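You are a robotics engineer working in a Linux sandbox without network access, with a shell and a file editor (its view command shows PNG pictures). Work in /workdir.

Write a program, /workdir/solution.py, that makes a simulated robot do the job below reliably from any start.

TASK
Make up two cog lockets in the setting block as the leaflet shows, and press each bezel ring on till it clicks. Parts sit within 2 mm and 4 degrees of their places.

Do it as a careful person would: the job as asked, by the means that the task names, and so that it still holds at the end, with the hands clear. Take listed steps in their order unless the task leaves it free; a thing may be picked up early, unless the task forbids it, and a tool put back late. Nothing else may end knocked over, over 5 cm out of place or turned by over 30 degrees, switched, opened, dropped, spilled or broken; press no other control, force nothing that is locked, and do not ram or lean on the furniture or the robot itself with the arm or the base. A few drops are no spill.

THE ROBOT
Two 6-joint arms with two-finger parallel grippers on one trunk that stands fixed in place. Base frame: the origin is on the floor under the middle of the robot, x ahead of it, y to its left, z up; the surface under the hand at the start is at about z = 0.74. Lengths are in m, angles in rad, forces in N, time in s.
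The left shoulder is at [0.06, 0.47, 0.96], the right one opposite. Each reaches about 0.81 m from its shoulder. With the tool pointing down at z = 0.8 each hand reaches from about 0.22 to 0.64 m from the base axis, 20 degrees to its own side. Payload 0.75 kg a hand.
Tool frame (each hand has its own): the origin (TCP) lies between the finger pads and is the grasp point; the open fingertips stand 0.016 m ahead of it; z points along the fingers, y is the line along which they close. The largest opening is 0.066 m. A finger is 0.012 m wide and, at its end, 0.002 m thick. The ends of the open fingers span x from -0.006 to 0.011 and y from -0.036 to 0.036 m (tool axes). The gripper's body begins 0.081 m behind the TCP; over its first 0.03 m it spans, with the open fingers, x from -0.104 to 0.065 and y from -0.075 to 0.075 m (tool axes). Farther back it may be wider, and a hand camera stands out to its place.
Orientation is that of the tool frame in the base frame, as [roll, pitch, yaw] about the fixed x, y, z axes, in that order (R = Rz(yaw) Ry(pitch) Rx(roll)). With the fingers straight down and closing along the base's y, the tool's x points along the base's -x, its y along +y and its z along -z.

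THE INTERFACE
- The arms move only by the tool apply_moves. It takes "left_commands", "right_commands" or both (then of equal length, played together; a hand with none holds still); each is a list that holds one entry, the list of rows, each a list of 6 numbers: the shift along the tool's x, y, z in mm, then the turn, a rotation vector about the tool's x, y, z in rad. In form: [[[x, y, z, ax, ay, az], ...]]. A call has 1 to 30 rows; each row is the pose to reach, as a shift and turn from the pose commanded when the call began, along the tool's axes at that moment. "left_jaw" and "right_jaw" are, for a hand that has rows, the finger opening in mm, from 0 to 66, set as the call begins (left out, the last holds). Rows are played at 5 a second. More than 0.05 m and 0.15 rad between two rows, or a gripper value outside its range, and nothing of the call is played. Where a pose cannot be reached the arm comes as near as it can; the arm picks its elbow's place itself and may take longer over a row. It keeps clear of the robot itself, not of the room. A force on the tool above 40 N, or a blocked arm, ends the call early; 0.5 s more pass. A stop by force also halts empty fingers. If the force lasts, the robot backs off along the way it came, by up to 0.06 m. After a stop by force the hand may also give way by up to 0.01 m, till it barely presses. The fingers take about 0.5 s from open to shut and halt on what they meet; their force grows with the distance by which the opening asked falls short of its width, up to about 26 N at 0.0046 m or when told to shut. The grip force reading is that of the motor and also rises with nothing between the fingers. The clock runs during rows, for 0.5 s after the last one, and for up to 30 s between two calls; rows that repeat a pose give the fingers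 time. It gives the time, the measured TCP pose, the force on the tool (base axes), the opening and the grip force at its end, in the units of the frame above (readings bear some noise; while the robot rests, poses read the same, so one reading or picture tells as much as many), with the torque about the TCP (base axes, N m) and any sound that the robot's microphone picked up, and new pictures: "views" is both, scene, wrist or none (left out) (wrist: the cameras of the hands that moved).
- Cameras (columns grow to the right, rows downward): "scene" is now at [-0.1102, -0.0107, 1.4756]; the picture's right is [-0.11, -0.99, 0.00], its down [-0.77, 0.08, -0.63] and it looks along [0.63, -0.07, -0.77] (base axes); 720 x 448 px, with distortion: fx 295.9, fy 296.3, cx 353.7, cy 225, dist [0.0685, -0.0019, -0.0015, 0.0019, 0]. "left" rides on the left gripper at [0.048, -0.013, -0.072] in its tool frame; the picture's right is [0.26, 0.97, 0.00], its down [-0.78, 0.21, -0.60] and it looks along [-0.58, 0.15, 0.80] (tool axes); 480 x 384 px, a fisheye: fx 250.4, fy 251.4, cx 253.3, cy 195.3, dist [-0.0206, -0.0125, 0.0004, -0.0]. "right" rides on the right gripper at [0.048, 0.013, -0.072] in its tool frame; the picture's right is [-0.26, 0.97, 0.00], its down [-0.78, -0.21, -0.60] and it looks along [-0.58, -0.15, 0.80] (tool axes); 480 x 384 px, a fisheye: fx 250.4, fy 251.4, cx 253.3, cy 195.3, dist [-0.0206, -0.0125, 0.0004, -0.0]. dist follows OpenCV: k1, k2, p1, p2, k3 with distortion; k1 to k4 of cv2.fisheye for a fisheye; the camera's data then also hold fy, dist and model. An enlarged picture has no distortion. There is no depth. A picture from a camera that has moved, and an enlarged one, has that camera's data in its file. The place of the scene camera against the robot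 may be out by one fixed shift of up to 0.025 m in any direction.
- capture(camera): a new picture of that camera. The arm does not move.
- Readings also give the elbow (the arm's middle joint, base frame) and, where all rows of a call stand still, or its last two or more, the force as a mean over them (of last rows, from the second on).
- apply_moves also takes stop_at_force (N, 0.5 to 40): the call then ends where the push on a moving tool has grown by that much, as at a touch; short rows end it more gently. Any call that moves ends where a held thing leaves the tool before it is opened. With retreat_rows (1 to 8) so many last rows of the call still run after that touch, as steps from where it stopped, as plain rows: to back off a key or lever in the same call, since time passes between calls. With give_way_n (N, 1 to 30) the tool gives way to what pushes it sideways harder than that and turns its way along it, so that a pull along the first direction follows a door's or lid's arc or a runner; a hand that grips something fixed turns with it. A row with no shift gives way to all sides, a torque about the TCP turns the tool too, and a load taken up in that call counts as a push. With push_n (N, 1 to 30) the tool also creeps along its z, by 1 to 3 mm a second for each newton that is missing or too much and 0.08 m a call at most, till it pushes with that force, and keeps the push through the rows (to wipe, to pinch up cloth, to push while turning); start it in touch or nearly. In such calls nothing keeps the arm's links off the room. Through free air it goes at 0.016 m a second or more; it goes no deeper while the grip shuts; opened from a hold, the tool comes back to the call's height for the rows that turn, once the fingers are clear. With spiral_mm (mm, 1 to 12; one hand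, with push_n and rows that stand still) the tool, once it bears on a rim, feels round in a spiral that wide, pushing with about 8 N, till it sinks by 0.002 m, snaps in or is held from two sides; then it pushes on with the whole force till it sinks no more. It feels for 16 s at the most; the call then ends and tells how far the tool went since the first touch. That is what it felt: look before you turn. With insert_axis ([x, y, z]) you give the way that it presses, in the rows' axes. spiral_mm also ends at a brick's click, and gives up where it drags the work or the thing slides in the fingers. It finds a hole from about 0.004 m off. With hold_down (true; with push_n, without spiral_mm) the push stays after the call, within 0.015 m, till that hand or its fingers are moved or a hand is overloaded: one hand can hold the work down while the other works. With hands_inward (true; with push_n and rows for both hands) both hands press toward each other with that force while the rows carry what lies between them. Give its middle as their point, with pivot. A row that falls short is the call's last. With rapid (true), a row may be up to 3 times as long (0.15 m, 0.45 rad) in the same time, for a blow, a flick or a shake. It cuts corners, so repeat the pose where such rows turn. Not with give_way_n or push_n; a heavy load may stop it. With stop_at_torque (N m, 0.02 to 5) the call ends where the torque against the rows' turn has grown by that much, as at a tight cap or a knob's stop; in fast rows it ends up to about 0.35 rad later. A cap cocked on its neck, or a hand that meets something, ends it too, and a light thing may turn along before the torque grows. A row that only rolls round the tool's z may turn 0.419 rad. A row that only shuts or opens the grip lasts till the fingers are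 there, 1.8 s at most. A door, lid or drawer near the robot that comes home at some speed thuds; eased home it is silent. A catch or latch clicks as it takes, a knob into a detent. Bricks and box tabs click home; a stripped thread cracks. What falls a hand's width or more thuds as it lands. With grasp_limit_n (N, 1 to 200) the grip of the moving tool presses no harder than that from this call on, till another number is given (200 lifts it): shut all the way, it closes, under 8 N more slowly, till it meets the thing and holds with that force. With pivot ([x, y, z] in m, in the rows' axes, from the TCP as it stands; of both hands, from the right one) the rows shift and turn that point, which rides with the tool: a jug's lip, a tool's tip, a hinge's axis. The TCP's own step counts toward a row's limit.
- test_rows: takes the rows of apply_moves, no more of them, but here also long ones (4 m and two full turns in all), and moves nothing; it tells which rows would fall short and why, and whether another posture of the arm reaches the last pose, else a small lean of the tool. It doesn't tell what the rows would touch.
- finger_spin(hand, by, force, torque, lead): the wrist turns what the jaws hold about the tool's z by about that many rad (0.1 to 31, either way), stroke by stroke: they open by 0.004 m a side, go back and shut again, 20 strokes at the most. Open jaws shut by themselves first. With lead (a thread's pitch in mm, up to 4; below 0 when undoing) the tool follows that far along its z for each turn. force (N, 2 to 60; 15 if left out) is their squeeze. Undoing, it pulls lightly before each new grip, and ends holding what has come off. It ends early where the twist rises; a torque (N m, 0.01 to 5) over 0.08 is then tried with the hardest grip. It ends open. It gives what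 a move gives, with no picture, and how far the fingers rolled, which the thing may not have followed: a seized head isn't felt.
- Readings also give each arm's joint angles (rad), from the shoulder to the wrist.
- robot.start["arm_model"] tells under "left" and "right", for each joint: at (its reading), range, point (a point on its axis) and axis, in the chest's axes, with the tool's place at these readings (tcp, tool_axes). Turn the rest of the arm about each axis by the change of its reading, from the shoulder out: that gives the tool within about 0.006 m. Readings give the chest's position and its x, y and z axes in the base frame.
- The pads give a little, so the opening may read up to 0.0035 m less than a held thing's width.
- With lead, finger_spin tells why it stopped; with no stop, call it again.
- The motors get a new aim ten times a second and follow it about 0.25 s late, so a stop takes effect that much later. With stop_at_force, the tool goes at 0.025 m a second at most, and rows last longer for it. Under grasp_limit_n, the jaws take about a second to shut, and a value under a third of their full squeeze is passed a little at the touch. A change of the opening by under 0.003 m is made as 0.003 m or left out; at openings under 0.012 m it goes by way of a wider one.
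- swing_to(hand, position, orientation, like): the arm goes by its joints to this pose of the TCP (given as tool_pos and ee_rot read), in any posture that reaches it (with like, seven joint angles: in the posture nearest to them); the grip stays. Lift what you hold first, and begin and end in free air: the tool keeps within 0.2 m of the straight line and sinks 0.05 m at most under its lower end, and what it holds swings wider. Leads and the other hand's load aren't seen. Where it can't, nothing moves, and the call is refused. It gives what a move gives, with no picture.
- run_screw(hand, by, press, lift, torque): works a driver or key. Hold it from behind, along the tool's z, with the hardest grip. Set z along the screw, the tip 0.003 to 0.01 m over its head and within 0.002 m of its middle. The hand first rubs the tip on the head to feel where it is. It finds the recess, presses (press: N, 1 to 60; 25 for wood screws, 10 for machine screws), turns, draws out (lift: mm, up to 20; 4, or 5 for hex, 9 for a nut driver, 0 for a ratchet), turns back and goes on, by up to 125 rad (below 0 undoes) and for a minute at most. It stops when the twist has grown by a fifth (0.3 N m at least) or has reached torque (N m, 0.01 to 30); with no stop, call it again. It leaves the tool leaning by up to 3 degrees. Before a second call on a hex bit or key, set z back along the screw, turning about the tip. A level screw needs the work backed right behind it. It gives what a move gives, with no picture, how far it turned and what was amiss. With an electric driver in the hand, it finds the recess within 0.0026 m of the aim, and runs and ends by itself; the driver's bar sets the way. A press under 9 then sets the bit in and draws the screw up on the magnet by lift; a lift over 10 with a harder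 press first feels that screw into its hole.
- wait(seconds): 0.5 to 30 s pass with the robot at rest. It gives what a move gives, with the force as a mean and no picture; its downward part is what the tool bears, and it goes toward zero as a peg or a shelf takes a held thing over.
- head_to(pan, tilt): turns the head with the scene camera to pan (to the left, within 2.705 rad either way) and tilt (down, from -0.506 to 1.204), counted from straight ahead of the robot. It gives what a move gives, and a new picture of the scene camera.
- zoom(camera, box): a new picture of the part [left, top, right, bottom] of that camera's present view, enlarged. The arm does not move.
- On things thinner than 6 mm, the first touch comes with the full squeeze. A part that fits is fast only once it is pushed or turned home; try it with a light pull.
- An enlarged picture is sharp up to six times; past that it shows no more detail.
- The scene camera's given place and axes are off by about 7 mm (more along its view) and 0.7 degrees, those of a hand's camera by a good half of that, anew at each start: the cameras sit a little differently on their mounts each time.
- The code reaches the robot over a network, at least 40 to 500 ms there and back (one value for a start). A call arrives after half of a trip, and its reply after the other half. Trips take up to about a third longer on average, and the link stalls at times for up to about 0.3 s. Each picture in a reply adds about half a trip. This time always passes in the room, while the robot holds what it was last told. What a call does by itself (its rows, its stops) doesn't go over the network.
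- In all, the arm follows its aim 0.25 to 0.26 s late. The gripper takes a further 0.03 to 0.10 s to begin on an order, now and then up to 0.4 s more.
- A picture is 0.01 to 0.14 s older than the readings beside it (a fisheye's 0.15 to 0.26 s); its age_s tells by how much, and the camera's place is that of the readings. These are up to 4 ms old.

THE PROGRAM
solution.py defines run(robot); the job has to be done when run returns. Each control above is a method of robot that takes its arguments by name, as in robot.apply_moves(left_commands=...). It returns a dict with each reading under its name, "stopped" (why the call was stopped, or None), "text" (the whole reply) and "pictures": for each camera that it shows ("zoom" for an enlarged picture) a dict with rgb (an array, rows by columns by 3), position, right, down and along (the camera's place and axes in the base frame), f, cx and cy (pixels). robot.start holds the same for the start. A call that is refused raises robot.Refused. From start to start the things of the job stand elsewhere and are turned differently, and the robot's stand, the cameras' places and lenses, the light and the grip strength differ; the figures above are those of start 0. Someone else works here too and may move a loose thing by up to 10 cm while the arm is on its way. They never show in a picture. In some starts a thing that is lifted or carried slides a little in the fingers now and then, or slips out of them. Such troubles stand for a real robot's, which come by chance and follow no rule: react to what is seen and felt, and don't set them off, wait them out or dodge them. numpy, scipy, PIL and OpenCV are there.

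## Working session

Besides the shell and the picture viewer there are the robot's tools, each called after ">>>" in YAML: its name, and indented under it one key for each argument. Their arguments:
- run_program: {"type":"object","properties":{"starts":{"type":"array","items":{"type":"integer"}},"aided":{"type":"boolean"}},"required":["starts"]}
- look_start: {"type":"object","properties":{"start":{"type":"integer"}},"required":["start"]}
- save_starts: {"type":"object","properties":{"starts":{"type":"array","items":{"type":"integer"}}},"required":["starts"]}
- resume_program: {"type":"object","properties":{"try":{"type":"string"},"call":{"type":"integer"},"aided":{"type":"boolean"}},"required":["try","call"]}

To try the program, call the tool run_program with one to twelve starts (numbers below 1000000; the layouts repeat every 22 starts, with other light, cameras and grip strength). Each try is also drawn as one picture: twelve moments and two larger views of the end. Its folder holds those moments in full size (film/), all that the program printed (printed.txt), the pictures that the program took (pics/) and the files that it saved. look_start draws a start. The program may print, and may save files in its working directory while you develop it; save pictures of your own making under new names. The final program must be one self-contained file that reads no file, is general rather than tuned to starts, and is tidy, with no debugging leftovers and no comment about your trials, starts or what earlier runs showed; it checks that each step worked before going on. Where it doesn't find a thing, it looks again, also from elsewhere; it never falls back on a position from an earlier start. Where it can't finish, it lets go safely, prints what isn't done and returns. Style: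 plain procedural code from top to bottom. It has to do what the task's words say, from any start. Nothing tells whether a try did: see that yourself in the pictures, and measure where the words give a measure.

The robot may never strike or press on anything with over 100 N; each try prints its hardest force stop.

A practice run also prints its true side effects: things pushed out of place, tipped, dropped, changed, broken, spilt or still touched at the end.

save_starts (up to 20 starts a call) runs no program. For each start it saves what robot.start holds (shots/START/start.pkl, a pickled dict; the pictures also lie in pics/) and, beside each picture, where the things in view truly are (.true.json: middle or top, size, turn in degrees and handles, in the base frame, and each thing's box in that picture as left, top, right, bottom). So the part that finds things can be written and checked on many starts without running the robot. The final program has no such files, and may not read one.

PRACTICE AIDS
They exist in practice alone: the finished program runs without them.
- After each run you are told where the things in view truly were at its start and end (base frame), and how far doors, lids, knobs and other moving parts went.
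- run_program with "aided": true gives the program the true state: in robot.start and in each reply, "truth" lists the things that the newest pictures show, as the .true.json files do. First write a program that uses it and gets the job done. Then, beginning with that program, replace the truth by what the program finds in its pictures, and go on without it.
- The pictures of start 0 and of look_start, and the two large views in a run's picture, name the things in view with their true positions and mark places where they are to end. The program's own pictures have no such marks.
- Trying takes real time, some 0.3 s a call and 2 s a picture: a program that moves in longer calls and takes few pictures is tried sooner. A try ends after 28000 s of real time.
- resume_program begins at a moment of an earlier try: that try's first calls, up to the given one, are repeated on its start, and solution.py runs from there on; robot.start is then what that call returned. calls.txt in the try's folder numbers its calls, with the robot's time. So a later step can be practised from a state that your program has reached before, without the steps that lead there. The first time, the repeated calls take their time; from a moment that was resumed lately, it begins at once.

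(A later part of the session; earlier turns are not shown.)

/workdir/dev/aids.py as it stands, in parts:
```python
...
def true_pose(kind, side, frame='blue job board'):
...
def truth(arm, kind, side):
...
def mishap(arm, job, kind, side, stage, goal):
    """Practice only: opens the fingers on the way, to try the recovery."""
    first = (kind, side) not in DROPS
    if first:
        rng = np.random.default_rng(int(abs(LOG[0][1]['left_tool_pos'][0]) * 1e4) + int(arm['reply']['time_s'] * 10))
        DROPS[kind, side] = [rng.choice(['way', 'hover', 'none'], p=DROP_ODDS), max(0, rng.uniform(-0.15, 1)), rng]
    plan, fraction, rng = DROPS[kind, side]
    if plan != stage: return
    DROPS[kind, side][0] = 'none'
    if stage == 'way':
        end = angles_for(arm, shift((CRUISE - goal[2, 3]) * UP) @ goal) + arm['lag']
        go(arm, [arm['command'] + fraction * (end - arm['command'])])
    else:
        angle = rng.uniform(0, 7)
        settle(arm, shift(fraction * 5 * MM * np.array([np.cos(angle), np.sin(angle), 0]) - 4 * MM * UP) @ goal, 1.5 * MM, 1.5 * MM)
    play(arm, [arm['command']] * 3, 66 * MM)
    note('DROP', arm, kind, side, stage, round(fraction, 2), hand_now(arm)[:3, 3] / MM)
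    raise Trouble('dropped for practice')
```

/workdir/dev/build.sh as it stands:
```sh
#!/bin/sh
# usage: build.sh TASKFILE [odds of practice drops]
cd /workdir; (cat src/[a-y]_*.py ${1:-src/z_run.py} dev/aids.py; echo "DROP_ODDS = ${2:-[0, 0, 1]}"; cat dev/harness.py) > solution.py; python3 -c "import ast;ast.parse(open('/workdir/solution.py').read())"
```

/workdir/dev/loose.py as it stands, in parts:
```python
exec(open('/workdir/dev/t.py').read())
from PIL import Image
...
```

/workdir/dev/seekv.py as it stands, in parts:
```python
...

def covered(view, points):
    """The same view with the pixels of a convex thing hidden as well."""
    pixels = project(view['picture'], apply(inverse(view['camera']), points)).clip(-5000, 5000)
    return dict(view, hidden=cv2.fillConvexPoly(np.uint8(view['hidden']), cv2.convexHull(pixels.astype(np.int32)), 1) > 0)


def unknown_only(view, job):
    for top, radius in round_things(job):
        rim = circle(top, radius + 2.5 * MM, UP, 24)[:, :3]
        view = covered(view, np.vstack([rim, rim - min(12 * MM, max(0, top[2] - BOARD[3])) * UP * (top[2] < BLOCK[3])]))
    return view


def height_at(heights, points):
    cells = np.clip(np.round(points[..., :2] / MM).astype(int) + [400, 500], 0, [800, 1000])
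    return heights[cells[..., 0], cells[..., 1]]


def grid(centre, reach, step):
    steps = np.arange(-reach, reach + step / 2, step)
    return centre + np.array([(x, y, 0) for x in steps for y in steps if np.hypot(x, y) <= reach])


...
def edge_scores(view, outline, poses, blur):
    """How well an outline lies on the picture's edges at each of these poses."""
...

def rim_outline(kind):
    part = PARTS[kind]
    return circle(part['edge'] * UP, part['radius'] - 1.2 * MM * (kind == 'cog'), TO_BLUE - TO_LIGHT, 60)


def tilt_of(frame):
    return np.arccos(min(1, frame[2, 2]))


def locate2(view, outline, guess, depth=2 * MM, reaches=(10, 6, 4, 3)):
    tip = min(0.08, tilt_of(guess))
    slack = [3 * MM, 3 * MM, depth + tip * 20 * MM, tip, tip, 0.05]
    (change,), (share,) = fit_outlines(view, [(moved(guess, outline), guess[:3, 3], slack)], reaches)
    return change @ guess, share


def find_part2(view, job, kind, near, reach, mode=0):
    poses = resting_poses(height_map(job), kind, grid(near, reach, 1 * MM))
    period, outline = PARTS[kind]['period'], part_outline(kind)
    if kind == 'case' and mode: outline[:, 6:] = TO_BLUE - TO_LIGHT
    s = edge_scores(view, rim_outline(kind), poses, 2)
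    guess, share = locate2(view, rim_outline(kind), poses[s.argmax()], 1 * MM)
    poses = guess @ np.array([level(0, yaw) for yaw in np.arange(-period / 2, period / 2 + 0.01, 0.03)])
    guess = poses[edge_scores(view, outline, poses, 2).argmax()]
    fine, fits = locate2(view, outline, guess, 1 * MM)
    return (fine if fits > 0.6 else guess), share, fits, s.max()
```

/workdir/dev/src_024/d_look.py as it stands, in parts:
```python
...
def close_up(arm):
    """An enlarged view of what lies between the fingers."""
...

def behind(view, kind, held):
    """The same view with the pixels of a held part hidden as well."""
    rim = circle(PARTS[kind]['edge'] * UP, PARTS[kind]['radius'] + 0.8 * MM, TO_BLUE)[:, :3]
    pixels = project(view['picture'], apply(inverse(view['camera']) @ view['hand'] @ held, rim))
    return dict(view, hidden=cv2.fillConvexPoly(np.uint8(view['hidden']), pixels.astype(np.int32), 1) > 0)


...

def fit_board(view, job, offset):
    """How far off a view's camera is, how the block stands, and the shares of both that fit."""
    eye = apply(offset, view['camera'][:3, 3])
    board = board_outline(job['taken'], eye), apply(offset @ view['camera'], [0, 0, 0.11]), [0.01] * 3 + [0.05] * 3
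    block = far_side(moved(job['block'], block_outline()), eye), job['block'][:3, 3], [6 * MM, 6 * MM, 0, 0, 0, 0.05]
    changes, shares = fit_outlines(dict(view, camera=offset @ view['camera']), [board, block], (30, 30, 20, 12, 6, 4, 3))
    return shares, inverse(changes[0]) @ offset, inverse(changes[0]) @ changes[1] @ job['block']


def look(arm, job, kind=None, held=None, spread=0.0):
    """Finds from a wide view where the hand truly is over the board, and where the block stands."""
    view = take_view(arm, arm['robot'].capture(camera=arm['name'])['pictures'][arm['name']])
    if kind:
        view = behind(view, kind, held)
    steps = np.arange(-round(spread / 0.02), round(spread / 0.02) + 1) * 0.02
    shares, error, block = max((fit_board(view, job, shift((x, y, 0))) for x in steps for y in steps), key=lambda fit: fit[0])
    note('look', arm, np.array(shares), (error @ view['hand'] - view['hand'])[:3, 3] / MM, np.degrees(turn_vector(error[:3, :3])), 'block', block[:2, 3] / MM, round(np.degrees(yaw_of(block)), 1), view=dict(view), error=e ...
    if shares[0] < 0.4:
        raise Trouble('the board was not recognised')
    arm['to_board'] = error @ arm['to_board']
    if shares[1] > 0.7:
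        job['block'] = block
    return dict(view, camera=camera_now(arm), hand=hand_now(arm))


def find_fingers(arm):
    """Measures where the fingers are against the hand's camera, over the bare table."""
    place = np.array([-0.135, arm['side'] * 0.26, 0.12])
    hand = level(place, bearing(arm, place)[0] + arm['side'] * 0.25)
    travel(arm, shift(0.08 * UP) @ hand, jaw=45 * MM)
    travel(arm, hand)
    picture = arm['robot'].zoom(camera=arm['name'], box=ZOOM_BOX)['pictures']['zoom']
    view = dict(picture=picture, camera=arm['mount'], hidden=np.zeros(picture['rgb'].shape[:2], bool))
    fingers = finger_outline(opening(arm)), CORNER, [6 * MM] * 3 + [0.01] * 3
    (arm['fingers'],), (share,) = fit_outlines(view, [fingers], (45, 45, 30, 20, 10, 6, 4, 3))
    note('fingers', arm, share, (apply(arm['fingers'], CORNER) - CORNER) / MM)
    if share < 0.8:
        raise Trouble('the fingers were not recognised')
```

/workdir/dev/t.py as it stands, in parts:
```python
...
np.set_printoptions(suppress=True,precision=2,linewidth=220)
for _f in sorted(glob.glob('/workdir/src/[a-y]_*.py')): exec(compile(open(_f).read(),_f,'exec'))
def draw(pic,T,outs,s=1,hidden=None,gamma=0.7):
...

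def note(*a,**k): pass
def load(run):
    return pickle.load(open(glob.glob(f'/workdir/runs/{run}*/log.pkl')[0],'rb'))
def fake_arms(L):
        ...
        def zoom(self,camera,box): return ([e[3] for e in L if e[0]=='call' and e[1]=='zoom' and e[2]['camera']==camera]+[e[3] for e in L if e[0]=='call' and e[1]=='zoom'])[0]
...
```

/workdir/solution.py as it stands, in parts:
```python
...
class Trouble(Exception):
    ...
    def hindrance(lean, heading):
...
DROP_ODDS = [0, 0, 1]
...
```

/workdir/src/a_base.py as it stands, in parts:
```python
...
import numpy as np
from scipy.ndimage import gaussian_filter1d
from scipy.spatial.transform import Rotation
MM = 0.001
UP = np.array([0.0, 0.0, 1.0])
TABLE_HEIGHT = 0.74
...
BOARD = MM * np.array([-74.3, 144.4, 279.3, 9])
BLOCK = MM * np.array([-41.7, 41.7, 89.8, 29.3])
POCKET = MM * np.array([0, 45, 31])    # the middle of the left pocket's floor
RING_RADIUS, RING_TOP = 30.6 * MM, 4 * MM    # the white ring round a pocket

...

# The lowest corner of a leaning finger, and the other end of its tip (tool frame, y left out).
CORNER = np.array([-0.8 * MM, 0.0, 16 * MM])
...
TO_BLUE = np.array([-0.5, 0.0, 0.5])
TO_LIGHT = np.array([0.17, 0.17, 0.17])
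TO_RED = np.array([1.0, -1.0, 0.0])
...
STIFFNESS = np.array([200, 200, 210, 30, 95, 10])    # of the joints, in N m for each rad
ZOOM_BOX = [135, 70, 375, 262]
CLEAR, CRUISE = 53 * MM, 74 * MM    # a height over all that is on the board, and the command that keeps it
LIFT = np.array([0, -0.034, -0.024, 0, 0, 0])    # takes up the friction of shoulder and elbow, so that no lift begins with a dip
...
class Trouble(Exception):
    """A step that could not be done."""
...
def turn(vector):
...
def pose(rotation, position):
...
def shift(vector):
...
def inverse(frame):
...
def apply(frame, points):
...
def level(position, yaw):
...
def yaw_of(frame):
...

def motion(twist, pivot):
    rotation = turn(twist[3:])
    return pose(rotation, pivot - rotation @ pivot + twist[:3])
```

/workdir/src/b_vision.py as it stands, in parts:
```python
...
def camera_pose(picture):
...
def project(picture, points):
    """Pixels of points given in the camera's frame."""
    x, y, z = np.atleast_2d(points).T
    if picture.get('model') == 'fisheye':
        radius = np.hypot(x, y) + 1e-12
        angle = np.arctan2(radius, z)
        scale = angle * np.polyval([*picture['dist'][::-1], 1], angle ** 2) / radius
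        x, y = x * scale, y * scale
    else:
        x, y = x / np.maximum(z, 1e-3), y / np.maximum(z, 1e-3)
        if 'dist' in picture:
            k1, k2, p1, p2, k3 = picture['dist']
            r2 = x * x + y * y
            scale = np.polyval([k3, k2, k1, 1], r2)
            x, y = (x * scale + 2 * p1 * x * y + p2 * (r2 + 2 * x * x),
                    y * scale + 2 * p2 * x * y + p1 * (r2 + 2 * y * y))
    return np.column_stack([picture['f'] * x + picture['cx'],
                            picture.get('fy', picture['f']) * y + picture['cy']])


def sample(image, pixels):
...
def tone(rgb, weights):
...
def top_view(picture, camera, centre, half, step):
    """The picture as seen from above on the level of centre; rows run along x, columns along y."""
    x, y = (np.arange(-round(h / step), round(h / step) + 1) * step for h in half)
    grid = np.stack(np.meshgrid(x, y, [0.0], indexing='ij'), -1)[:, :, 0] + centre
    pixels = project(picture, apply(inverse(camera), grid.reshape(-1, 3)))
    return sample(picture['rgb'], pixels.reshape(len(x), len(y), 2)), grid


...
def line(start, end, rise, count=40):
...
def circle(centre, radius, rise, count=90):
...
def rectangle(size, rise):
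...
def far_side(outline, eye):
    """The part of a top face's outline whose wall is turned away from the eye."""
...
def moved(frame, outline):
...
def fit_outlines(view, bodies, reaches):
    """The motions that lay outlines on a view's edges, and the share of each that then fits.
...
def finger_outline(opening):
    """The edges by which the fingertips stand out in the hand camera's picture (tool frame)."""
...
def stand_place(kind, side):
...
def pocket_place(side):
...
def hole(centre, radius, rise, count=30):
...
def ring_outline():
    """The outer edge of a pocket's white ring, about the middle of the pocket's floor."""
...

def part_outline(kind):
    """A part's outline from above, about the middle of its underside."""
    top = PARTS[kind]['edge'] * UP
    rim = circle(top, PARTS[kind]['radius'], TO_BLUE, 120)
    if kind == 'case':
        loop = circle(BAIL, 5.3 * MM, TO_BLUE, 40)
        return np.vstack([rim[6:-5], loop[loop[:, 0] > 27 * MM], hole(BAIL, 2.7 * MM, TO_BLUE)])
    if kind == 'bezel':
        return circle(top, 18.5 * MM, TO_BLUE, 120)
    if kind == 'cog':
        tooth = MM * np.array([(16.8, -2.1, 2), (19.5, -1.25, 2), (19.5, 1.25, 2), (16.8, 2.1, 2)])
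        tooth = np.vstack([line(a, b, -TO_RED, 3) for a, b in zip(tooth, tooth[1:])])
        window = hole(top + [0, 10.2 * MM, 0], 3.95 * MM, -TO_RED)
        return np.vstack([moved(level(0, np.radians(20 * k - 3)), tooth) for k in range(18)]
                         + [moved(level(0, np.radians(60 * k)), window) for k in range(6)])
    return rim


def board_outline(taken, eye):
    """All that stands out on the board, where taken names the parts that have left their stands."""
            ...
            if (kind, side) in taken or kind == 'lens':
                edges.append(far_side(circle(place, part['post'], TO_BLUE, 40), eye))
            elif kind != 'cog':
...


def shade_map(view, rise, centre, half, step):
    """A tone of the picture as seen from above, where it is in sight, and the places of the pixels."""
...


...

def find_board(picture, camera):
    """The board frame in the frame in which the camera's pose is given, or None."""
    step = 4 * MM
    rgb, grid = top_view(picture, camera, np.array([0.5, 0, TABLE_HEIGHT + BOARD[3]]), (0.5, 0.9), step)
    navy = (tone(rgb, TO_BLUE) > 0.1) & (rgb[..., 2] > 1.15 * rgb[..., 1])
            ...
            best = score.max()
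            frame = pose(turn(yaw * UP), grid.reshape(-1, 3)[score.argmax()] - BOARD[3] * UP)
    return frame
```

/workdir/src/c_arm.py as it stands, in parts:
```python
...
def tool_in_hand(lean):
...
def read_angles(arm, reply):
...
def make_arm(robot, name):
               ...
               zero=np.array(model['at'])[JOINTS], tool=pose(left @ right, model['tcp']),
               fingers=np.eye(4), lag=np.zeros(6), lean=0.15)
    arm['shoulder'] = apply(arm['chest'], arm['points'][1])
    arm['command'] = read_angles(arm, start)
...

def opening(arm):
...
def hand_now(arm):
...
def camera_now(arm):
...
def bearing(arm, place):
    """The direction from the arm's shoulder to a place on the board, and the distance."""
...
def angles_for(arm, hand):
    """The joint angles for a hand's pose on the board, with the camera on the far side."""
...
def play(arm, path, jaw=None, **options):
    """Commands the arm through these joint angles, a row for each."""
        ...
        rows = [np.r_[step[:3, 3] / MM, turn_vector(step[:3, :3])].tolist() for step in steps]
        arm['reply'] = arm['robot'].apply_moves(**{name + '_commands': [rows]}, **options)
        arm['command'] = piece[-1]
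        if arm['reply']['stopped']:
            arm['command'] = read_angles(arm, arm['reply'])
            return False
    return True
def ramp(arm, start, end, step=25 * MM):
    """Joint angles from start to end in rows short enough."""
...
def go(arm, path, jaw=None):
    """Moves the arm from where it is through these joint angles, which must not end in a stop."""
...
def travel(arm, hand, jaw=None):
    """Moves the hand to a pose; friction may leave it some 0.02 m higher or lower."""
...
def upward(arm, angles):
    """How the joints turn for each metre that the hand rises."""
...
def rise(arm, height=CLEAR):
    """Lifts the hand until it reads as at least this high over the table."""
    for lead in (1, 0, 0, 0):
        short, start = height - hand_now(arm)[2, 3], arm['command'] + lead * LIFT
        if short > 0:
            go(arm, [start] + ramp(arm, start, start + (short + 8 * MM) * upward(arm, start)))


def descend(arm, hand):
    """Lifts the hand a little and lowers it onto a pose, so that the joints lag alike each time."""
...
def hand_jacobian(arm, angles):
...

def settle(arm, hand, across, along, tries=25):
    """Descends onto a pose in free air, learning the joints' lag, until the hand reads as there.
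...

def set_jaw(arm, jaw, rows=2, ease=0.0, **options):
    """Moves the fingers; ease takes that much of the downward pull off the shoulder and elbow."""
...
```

View /tmp/m.png

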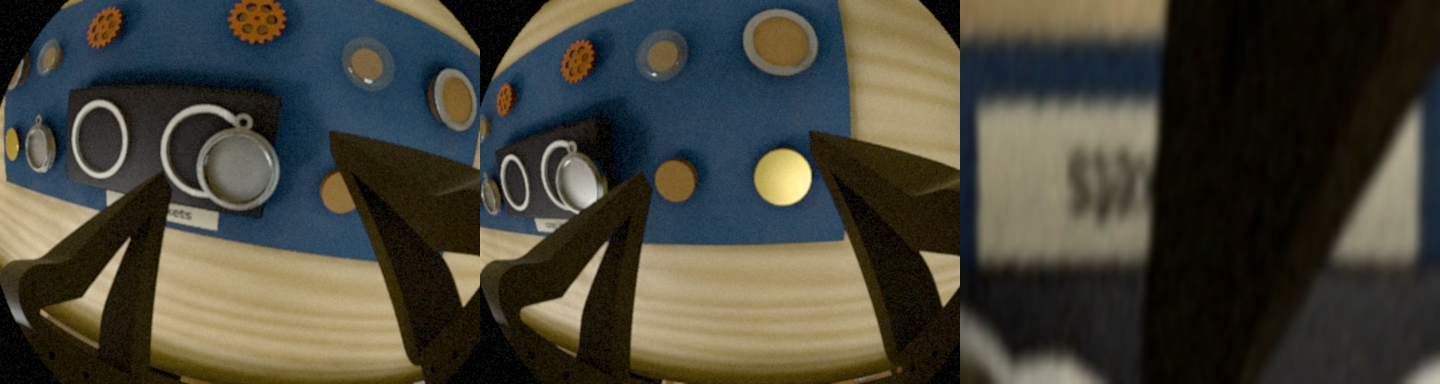

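```bash
cd /workdir; python3 - <<'E'
def sub(f,a,b):
    s=open(f).read(); assert s.count(a)==1,(f,a,s.count(a)); open(f,'w').write(s.replace(a,b))
def cut(f,a,b,new):
    s=open(f).read(); i=s.index(a); j=s.index(b,i) if b else len(s); open(f,'w').write(s[:i]+new+s[j:])
f='src/a_base.py'
sub(f,"from scipy.ndimage import gaussian_filter1d","from scipy.ndimage import gaussian_filter1d, uniform_filter1d")
cut(f,"RING_RADIUS, RING_TOP =","# The lowest corner",'''POCKET_RADIUS, RING_RADIUS, RING_TOP = 26 * MM, 30.6 * MM, 4 * MM    # the white ring round a pocket

# The parts, in the leaflet's order. stand: where the left one's lowest edge lies at first; post: the
# radius of what it stands on; hollow: how far that reaches up into it; radius and edge: the size of
# its rim; grip: how far the fingers reach under it; seat: how high it ends over the pocket's floor.
PARTS = {
    'case': dict(stand=(-15, 145, 19), post=15, hollow=0, radius=25.6, edge=7.4, grip=2, seat=0),
    'disc': dict(stand=(-15, 225, 21), post=11.8, hollow=0, radius=20, edge=1, grip=7, seat=4.7),
    'cog': dict(stand=(97, 65, 21), post=11.8, hollow=0, radius=19.5, edge=2, grip=6.5, seat=5.7),
    'lens': dict(stand=(80, 145, 21), post=11.8, hollow=0, radius=19.9, edge=3, grip=6, seat=8.5),
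    'bezel': dict(stand=(80, 228, 21), post=23, hollow=4, radius=25.3, edge=5.5, grip=3, seat=7.4),
}
PARTS = {kind: {key: MM * np.array(value) for key, value in part.items()} for kind, part in PARTS.items()}
PERIOD = {'case': 2 * np.pi, 'cog': np.pi / 3}    # the turn after which these look the same again
INSIDE = ('disc', 'cog', 'lens')
NECK_BORE, NECK_RADIUS, NECK_TOP = 20.5 * MM, 22.8 * MM, 11.5 * MM    # the case's neck
BAIL = np.array([29.3, 0, 7.4]) * MM
SIDES = {-1: 'right', 1: 'left'}

''')
sub(f,'''def motion(twist, pivot):''','''def tilt_of(frame):
    return np.arccos(min(1, frame[2, 2]))


def wrapped(angle, period):
    return (angle + period / 2) % period - period / 2


def grid(centre, reach, step):
    steps = np.arange(-reach, reach + step / 2, step)
    return centre + np.array([(x, y, 0) for x in steps for y in steps if np.hypot(x, y) <= reach])


def motion(twist, pivot):''')
f='src/b_vision.py'
sub(f,'''    """Pixels of points given in the camera's frame."""
    x, y, z = np.atleast_2d(points).T''','''    """Pixels of points given in the camera's frame."""
    x, y, z = np.moveaxis(points, -1, 0)''')
sub(f,'''    return np.column_stack([picture['f'] * x + picture['cx'],
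                            picture.get('fy', picture['f']) * y + picture['cy']])''','''    return np.stack([picture['f'] * x + picture['cx'], picture.get('fy', picture['f']) * y + picture['cy']], -1)''')
sub(f,'''    grid = np.stack(np.meshgrid(x, y, [0.0], indexing='ij'), -1)[:, :, 0] + centre
    pixels = project(picture, apply(inverse(camera), grid.reshape(-1, 3)))
    return sample(picture['rgb'], pixels.reshape(len(x), len(y), 2)), grid''','''    places = np.stack(np.meshgrid(x, y, [0.0], indexing='ij'), -1)[:, :, 0] + centre
    return sample(picture['rgb'], project(picture, apply(inverse(camera), places))), places''')
cut(f,"def part_outline(kind):","def board_outline",'''def rim_outline(kind):
    """A part's rim as it stands out against the board or the block."""
    part = PARTS[kind]
    return circle(part['edge'] * UP, part['radius'] - 1.2 * MM * (kind == 'cog'), TO_BLUE - TO_LIGHT, 60)


def windows_outline():
    window = hole(MM * np.array([0, 10.2, 2]), 3.95 * MM, -TO_RED)
    return np.vstack([moved(level(0, np.radians(60 * k)), window) for k in range(6)])


def part_outline(kind):
    """The sharpest edges of a part from above, about the middle of its underside."""
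    top, radius = PARTS[kind]['edge'] * UP, PARTS[kind]['radius']
    if kind == 'case':
        rise = TO_BLUE - TO_LIGHT
        loop = circle(BAIL, 5.3 * MM, rise, 40)
        return np.vstack([circle(top, radius, rise, 120)[6:-5], loop[loop[:, 0] > 27 * MM], hole(BAIL, 2.7 * MM, rise)])
    if kind == 'cog':
        tooth = MM * np.array([(16.8, -2.1, 2), (19.5, -1.25, 2), (19.5, 1.25, 2), (16.8, 2.1, 2)])
        tooth = np.vstack([line(a, b, -TO_RED, 3) for a, b in zip(tooth, tooth[1:])])
        return np.vstack([moved(level(0, np.radians(20 * k - 3)), tooth) for k in range(18)] + [windows_outline()])
    return circle(top, 18.5 * MM if kind == 'bezel' else radius, TO_BLUE, 120)


''')
sub(f,"edges.append(far_side(circle(place, part['post'], TO_BLUE, 40), eye))","edges.append(far_side(circle(place + part['hollow'] * UP, part['post'], TO_BLUE, 40), eye))")
cut(f,"def shade_map(","def find_board(",'''def edge_scores(view, outline, poses, blur=2):
    """How well an outline lies on a view's edges at each of these poses."""
    picture = view['picture']
    slopes = np.dstack(np.gradient(cv2.GaussianBlur(tone(picture['rgb'], outline[0, 6:]), (0, 0), 1.2))[::-1])
    slopes *= ~view['hidden'][..., None] / (np.linalg.norm(slopes, axis=2, keepdims=True) + 0.01)
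    frames = inverse(view['camera']) @ poses
    pixels, ahead = (project(picture, points @ frames[:, :3, :3].transpose(0, 2, 1) + frames[:, None, :3, 3])
                     for points in (outline[:, :3], outline[:, :3] + 1e-4 * outline[:, 3:6]))
    normals = (ahead - pixels)[..., ::-1] * [-1, 1] / np.linalg.norm(ahead - pixels, axis=2, keepdims=True)
    return (sample(cv2.GaussianBlur(slopes, (0, 0), blur), pixels) * normals).sum(2).mean(1)


def best_turn(view, outline, frame, period, step=0.02):
    """A pose turned about its own axis until an outline lies best on the edges, and how well."""
    poses = frame @ np.array([level(0, yaw) for yaw in np.arange(-period / 2, (period + step) / 2, step)])
    scores = edge_scores(view, outline, poses)
    return poses[scores.argmax()], scores.max()


def band_tones(view, centre, inner, outer, rise):
    """A tone all round a level band, with a row for each radius and a column for each 5 degrees."""
    points = np.array([circle(centre, radius * MM, rise, 72)[:, :3] for radius in np.linspace(inner, outer, 20)])
    return tone(sample(view['picture']['rgb'], project(view['picture'], apply(inverse(view['camera']), points))), rise)


def find_neck(view, near):
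    """The middle of a case's underside, by the dark line round its neck, and how clear that is."""
    step, reach, top = 0.1 * MM, 2.5 * MM, near + (NECK_TOP - 0.2 * MM) * UP
    half = [NECK_RADIUS + reach + 2 * MM] * 2
    rgb, places = top_view(view['picture'], view['camera'], top, half, step)
    clear, _ = top_view(dict(view['picture'], rgb=~view['hidden']), view['camera'], top, half, step)
    light = tone(rgb, TO_LIGHT)
    dark = np.clip((cv2.GaussianBlur(light, (0, 0), 4) - cv2.GaussianBlur(light, (0, 0), 1.2)) / 0.015, -1, 1) * clear
    radii = np.hypot(*np.indices((481, 481)) - 240) * step
    rings = [np.exp(-((radii - NECK_RADIUS - more * MM) / (0.12 * MM)) ** 2) for more in (-0.2, 0, 0.2)]
    score = np.max([cv2.filter2D(dark, -1, ring / ring.sum()) for ring in rings], 0)
    score -= np.linalg.norm(places - top, axis=2) > reach
    return near + places.reshape(-1, 3)[score.argmax()] - top, score.max()


''')
sub(f,"    rgb, grid = top_view(picture, camera, np.array([0.5","    rgb, places = top_view(picture, camera, np.array([0.5")
sub(f,"frame = pose(turn(yaw * UP), grid.reshape(-1, 3)[score.argmax()] - BOARD[3] * UP)","frame = level(places.reshape(-1, 3)[score.argmax()] - BOARD[3] * UP, yaw)")
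f='src/c_arm.py'
sub(f,'''               fingers=np.eye(4), lag=np.zeros(6), lean=0.15)
''','''               fingers=np.eye(4), lag=np.zeros(6), lean=0.45, parked=False)
    arm['board'] = arm['to_board'] = shift(-TABLE_HEIGHT * UP)
''')
sub(f,'''        arm['reply'] = arm['robot'].apply_moves(**{name + '_commands': [rows]}, **options)
''','''        try:
            arm['reply'] = arm['robot'].apply_moves(**{name + '_commands': [rows]}, **options)
        except arm['robot'].Refused as refusal:
            raise Trouble(f'a move of the {name} arm was refused: {refusal}')
''')
sub(f,'''    for lead in (1, 0, 0, 0):
        short, start = height - hand_now(arm)[2, 3], arm['command'] + lead * LIFT
        if short > 0:
            go(arm, [start] + ramp(arm, start, start + (short + 8 * MM) * upward(arm, start)))
''','''    for lead, more in ((1, -8 * MM), (0, 4 * MM), (0, 4 * MM), (0, 4 * MM)):
        short, start = height - hand_now(arm)[2, 3], arm['command'] + lead * LIFT
        if short > 0:
            go(arm, [start] + ramp(arm, start, start + max(0, short + more) * upward(arm, start)))
''')
cut(f,"def settle(","def set_jaw",'''def settle(arm, hand, across, along, give=4 * MM):
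    """Descends onto a pose again and again, learning the joints' lag, until the hand reads as there.

    It ends early where the hand stays too high though told to go lower by give: it rests on something.
    The waist sticks when it is to turn very little, so the other joints make up for it.
    """
    goal, before = angles_for(arm, hand), arm['lag']
    jacobian = hand_jacobian(arm, goal) * np.array([1, 1, 1, 0.02, 0.02, 0.02])[:, None]
    for _ in range(25):
        miss = descend(arm, hand)
        note('   settle', arm, -miss / MM, arm['lag'] * 1000)
        if miss[2] < -along and jacobian[2] @ (before - arm['lag']) > give:
            arm['lag'] = before
            note('BLOCKED', arm, -miss / MM)
            return
        change = np.linalg.lstsq(jacobian[:, 1:], jacobian @ (goal - read_angles(arm, arm['reply'])), rcond=None)[0]
        arm['lag'] = arm['lag'] + np.r_[0, change] * (0.9 if np.linalg.norm(miss) > 3 * MM else 0.35)
        if np.hypot(*miss[:2]) < across and abs(miss[2]) < along:
            return


''')
f='src/d_look.py'
cut(f,"def behind(","def fit_board",'''def covered(view, points):
    """The same view with the pixels of a convex thing hidden as well."""
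    pixels = project(view['picture'], apply(inverse(view['camera']), points)).clip(-5000, 5000)
    return dict(view, hidden=cv2.fillConvexPoly(np.uint8(view['hidden']), cv2.convexHull(pixels.astype(np.int32)), 1) > 0)


def behind(view, load):
    """The same view with the pixels of a held part hidden as well."""
    part = PARTS[load['kind']]
    return covered(view, apply(view['hand'] @ load['held'], circle(part['edge'] * UP, part['radius'] + 0.8 * MM, UP)[:, :3]))


def locate(view, outline, guess, depth=2 * MM, reaches=(10, 6, 4, 3)):
    """The pose of a thing that lies near a guess, and the share of its outline that fits."""
    tip = min(0.08, tilt_of(guess))
    slack = [3 * MM, 3 * MM, depth + tip * 20 * MM, tip, tip, 0.05]
    (change,), (share,) = fit_outlines(view, [(moved(guess, outline), guess[:3, 3], slack)], reaches)
    note('  locate', None, round(share, 2), (change @ guess)[:3, 3] / MM, round(np.degrees(yaw_of(change @ guess)), 1), round(np.degrees(tilt_of(change @ guess))), outline=moved(change @ guess, outline))
    return change @ guess, share


''')
sub(f,"def look(arm, job, kind=None, held=None, spread=0.0):","def look(arm, job, spread=0.0):")
sub(f,'''    if kind:
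        view = behind(view, kind, held)
''','''    if arm['load']:
        view = behind(view, arm['load'])
''')
cut(f,"def find_fingers(",None,'''def find_fingers(arm):
    """Measures where the fingers are against the hand's camera, over the bare table."""
    arm['lean'] = 0.15
    for aside, height in ((0.26, 0.12), (0.18, 0.12), (0.26, 0.16), (0.32, 0.14)):
        place = np.array([-0.135, arm['side'] * aside, height])
        hand = level(place, bearing(arm, place)[0] + arm['side'] * 0.25)
        travel(arm, shift(0.08 * UP) @ hand, jaw=45 * MM)
        travel(arm, hand)
        picture = arm['robot'].zoom(camera=arm['name'], box=ZOOM_BOX)['pictures']['zoom']
        view = dict(picture=picture, camera=arm['mount'], hidden=np.zeros(picture['rgb'].shape[:2], bool))
        fingers = finger_outline(opening(arm)), CORNER, [6 * MM] * 3 + [0.01] * 3
        (change,), (share,) = fit_outlines(view, [fingers], (45, 45, 30, 20, 10, 6, 4, 3))
        note('fingers', arm, share, (apply(change, CORNER) - CORNER) / MM)
        if share > 0.8:
            arm['fingers'] = change
            return
    raise Trouble(f"the {arm['name']} fingers were not recognised")


def find_pocket(view, job, side):
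    """The pose of the middle of a pocket's floor."""
    eye = apply(inverse(job['block']), view['camera'][:3, 3])
    edges = moved(shift(-pocket_place(side)), far_side(rectangle(BLOCK, TO_BLUE + TO_LIGHT), eye))
    guess = job['block'] @ shift(pocket_place(side))
    pocket, share = locate(view, np.vstack([ring_outline(), edges]), guess, reaches=(14, 8, 6, 4, 3))
    if share < 0.4:
        raise Trouble('the pocket was not recognised')
    return pocket


def find_part(view, job, kind, near, reach):
    """How a part lies within reach of a place, or None."""
    rim, outline, places = rim_outline(kind), part_outline(kind), grid(near, reach, 1 * MM)
    if kind in INSIDE:
        places = places[np.min([np.hypot(*(places - seat_place(job, side))[:, :2].T) for side in SIDES], 0) > 4 * MM]
    poses = resting_poses(height_map(job), kind, places)
    rough, share = locate(view, rim, poses[edge_scores(view, rim, poses).argmax()], depth=0.5 * MM)
    rough, _ = best_turn(view, outline, rough, PERIOD.get(kind, 0))
    fine, fits = locate(view, outline, rough, depth=1 * MM)
    note('find_part', None, kind, round(share, 2), round(fits, 2), fine[:3, 3] / MM, round(np.degrees(tilt_of(fine))))
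    return fine if fits > 0.55 else rough if share > 0.6 else None


def inspect(view, job, kind, side):
    """The way in which a part is off its seat: zero where it is in, None where it is to be fetched anew."""
    pocket = find_pocket(view, job, side)[:3, 3]
    neck, clear = find_neck(view, pocket)
    seen = clear > 0.5 and np.linalg.norm(neck - pocket) < 1 * MM
    if seen and kind != 'bezel':
        job['necks'][side] = neck - pocket
    seat = pocket + job['necks'][side]
    note('inspect', None, kind, side, round(clear, 2), (neck - pocket) / MM, truth(None, kind, side), seat=seat, pocket=pocket, truth=true_pose(kind, side), job=dict(job, taken=set(job['taken']), done=set(job['done'])))
    if kind == 'case':
        return np.zeros(2) if seen else None
    if kind == 'bezel':
        found, share = locate(view, part_outline(kind), level(seat + 9.5 * MM * UP, 0))
        return np.zeros(2) if share > 0.55 and np.hypot(*(found[:3, 3] - seat)[:2]) < 1.5 * MM else None
    white, blue, red = (np.median(band_tones(view, pocket + RING_TOP * UP, 28, 30, TO_BLUE)),
                        *(np.median(band_tones(view, seat + 7 * MM * UP, 2, 15, rise))
                          - np.median(band_tones(view, pocket + RING_TOP * UP, 28, 30, rise)) for rise in (TO_BLUE, TO_RED)))
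    if kind == 'lens':
        band, limit, sign = band_tones(view, seat + 7.7 * MM * UP, 18, 22, TO_BLUE), white + blue - 0.13, -1
    else:
        band, limit, sign = band_tones(view, seat + NECK_TOP * UP, 21, 22.3, TO_BLUE), white - 0.45, 1
    band = uniform_filter1d(band.mean(0), 8, mode='wrap')
    note('  tones', None, round(blue, 2), round(red, 2), round(band.min() - limit, 2), round(band.min() - np.median(band), 2), band.argmin() * 5)
    if not {'disc': blue < -0.35, 'cog': red > 0.36, 'lens': blue > -0.6}[kind]:
        return None
    return sign * circle(0, 1, UP, 72)[band.argmin(), :2] * (band.min() < limit)


def find_turns(view, job, side):
    """How far the case, and the cog if it is in, are turned against the block."""
    seat = find_pocket(view, job, side) @ shift(job['necks'][side])
    centre = seat
    if ('bezel', side) in job['done']:
        found, share = locate(view, part_outline('bezel'), seat @ shift(8 * MM * UP), depth=4 * MM)
        centre = level(found[:3, 3] * [1, 1, 0] + seat[:3, 3] * UP, yaw_of(seat)) if share > 0.6 else seat
    bail, score = best_turn(view, hole(BAIL, 2.7 * MM, -TO_LIGHT), centre, PERIOD['case'], 0.004)
    if score < 0.3:
        raise Trouble("the case's bail was not recognised")
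    turns = [yaw_of(inverse(seat) @ bail)]
    if ('cog', side) in job['done']:
        guess, _ = best_turn(view, windows_outline(), centre @ shift(PARTS['cog']['seat'] * UP), PERIOD['cog'])
        cog, share = locate(view, windows_outline(), guess, depth=4 * MM)
        turns += [yaw_of(inverse(seat) @ cog)] * int(share > 0.6)
    note('turns', None, side, round(score, 2), np.degrees(turns), truth(None, 'case', side), truth(None, 'cog', side))
    return np.array(turns)
''')
sub('src/c_arm.py',"lean=0.45, parked=False)","lean=0.45, load=None, parked=False)")
E
cat > src/bb_room.py <<'E'
# ---------------------------------------------------------------- what stands on the board

def seat_place(job, side):
    return apply(job['block'], pocket_place(side))


def round_things(job):
    """The middle of the top and the radius of each known round thing; later ones lie over earlier ones."""
    for side in SIDES:
        seat = seat_place(job, side)
        yield from [(seat + RING_TOP * UP, RING_RADIUS), (seat, POCKET_RADIUS)]
        for kind, part in PARTS.items():
            yield stand_place(kind, side) + part['hollow'] * UP, part['post']
            if (kind, side) not in job['taken']:
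                yield stand_place(kind, side) + part['edge'] * UP, part['radius']
            if (kind, side) in job['done']:
                yield seat + (part['seat'] + part['edge']) * UP, part['radius']
                if kind == 'case':
                    yield from [(seat + NECK_TOP * UP, NECK_RADIUS), (seat + PARTS['disc']['seat'] * UP, NECK_BORE)]


def height_map(job):
    """The heights of all that is known, on a grid of 1 mm about the board's origin."""
    x, y = MM * (np.indices((1001, 1001)) - 500)
    heights = np.zeros(x.shape)
    for frame, (near, far, half, top) in ((job['board'], BOARD), (job['block'], BLOCK)):
        ahead, aside, _ = np.moveaxis(apply(inverse(frame), np.dstack([x, y, 0 * x])), -1, 0)
        heights[(ahead > near) & (ahead < far) & (np.abs(aside) < half)] = top
    for top, radius in round_things(job):
        heights[np.hypot(x - top[0], y - top[1]) < radius] = top[2]
    return heights


def height_at(heights, points):
    cells = np.clip(np.round(points / MM).astype(int) + 500, 0, 1000)
    return heights[cells[..., 0], cells[..., 1]]


def widened(heights, margin):
    size = 2 * round(margin / MM) + 1
    return cv2.dilate(heights, cv2.getStructuringElement(cv2.MORPH_ELLIPSE, (size, size)))


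def resting_poses(heights, kind, places):
    """For each place, the lowest pose of a part with its middle over it, level or leaning."""
    part = PARTS[kind]
    underside = np.vstack([circle(part['hollow'] * (share < 0.9) * UP, share * part['radius'], UP, 24)[:, :3]
                           for share in (0.55, 0.8, 0.98)])
    leans = [lean for tilt in np.arange(0.09, 0.85, 0.09) for lean in circle(0, tilt, UP, 16)[:, :3]]
    poses = np.tile(shift(UP), (len(places), 1, 1))
    poses[:, :2, 3] = places[:, :2]
    for rotation in map(turn, [np.zeros(3)] + leans):
        points = underside @ rotation.T
        height = (height_at(heights, places[:, None] + points) - points[:, 2]).max(1)
        lower = height < poses[:, 2, 3] - 0.02 * MM
        poses[lower, :3, :3], poses[lower, 2, 3] = rotation, height[lower]
    return poses


E
cat > src/z_run.py <<'E'
# ---------------------------------------------------------------- choosing and placing a hand

def hand_for(place, held, heading):
    """The hand's pose that puts a point, given in the hand's frame, at a place."""
    return level(place - turn(heading * UP) @ held, heading)


def heading_at(arm, place):
    """The heading that suits the wrist at a place."""
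    return bearing(arm, place)[0] + arm['side'] * 0.2


def lowest(heights, hand, lean, width):
    """The height under which the hand would meet something while its fingers close on this width."""
    finger = MM * np.array([(-0.8, 0, 16), (8.7, 2, 16), (-4, 6, 6), (11, 6, 6), (-8, 10, -4), (13, 10, -4), (-15, 20, -24)])
    fingers = [(finger + [0, width / 2 + gap * MM, 0]) * [1, side, 1] for gap in (1.5, 4, 6) for side in SIDES]
    body = MM * np.array([(x, y, -81) for x in (-104, -75) for y in range(-75, 76, 15)])
    points = apply(hand @ tool_in_hand(lean), np.vstack(fingers + [body]))
    return hand[2, 3] + np.max(height_at(heights, points) - points[:, 2])


def grip_for(heights, kind, lying, lean, heading):
    """The hand's pose for gripping a part as it lies, how much of the rim it takes, and how poor that is."""
    part = PARTS[kind]
    slope = abs(lying[:3, 2] @ turn(heading * UP)[:, 1])
    middle = apply(lying, part['edge'] / 2 * UP)
    top = middle[2] + part['edge'] / 2 - slope * part['radius']
    hand = hand_for(middle, [1 * MM, 0, 0], heading)
    hand[2, 3] = max(top - part['edge'] - part['grip'], lowest(heights, hand, lean, 2 * part['radius']) + 1.2 * MM)
    bite = top - hand[2, 3]
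    on_bail = kind == 'case' and abs(np.sin(heading - yaw_of(lying))) > 0.9
    return hand, bite, 3 * on_bail + 3 * slope - bite / (8 * MM) + max(0, 3 - bite / MM)


def park(arm):
    """Raises the hand and puts it aside, ahead of its shoulder."""
    aside = apply(arm['board'], arm['shoulder'] * [1, 1, 0] + [0.42, -arm['side'] * 0.04, TABLE_HEIGHT + 0.17])
    rise(arm, 80 * MM)
    travel(arm, level(aside, heading_at(arm, aside)))
    arm['parked'] = True


def awkwardness(arm, lean, places, headings):
    """How near an arm comes to a straight elbow or wrist, at which it moves less steadily."""
    try:
        angles = np.array([angles_for(dict(arm, lean=lean), hand) for hand in map(level, places, headings)])
    except Trouble:
        return np.inf
    return max(0, 1.2 - angles[:, 2].min()) + 0.4 * max(0, np.abs(angles[:, 3]).max() - 0.6) + 0.4 * lean


def choose_arm(arms, places, twist=None, hindrance=lambda lean, heading: 0):
    """The arm and the headings that best reach these places; the other arm is put aside.

    With a twist, the second heading is that far from the first.
    """
    choices = []
    for arm in arms:
        for more in np.arange(0, 1.7, 0.2):
            headings = np.array([heading_at(arm, place) for place in places])
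            headings[0] += arm['side'] * more
            if twist is not None:
                headings = arm['side'] * max(arm['side'] * (headings - [0, twist])) + np.array([0, twist])
            for lean in np.arange(0.35, 0.64, 0.04):
                cost = awkwardness(arm, lean, places, headings) + 0.3 * more + hindrance(lean, headings[0])
                choices.append((cost, arm, lean, headings))
    cost, arm, lean, headings = min(choices, key=lambda choice: choice[0])
    note('choose', arm, round(cost, 2), round(lean, 2), headings, headings[0] - heading_at(arm, places[0]))
    if cost == np.inf:
        raise Trouble('neither arm reaches the place')
    for other in arms:
        rise(other)
        if other is not arm and not other['parked']:
            park(other)
    arm['parked'], arm['lean'] = False, lean
    return arm, headings


def hover(arm, job, base, hand, jaw=None):
    """Brings the hand to a pose given in the frame of the board or the block, looking on the way."""
    goal = job[base] @ hand
    travel(arm, shift(max(0, CRUISE - goal[2, 3]) * UP) @ goal, jaw)
    look(arm, job)
    settle(arm, job[base] @ hand, 2.5 * MM, 2.5 * MM, give=30 * MM)
    look(arm, job)


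def over_seat(arms, job, side, hindrance=lambda lean, heading: 0):
    """Brings an open hand over a pocket, and tells the arm, its heading and where the case's middle is."""
    arm, (heading,) = choose_arm(arms, [seat_place(job, side)], None, hindrance)
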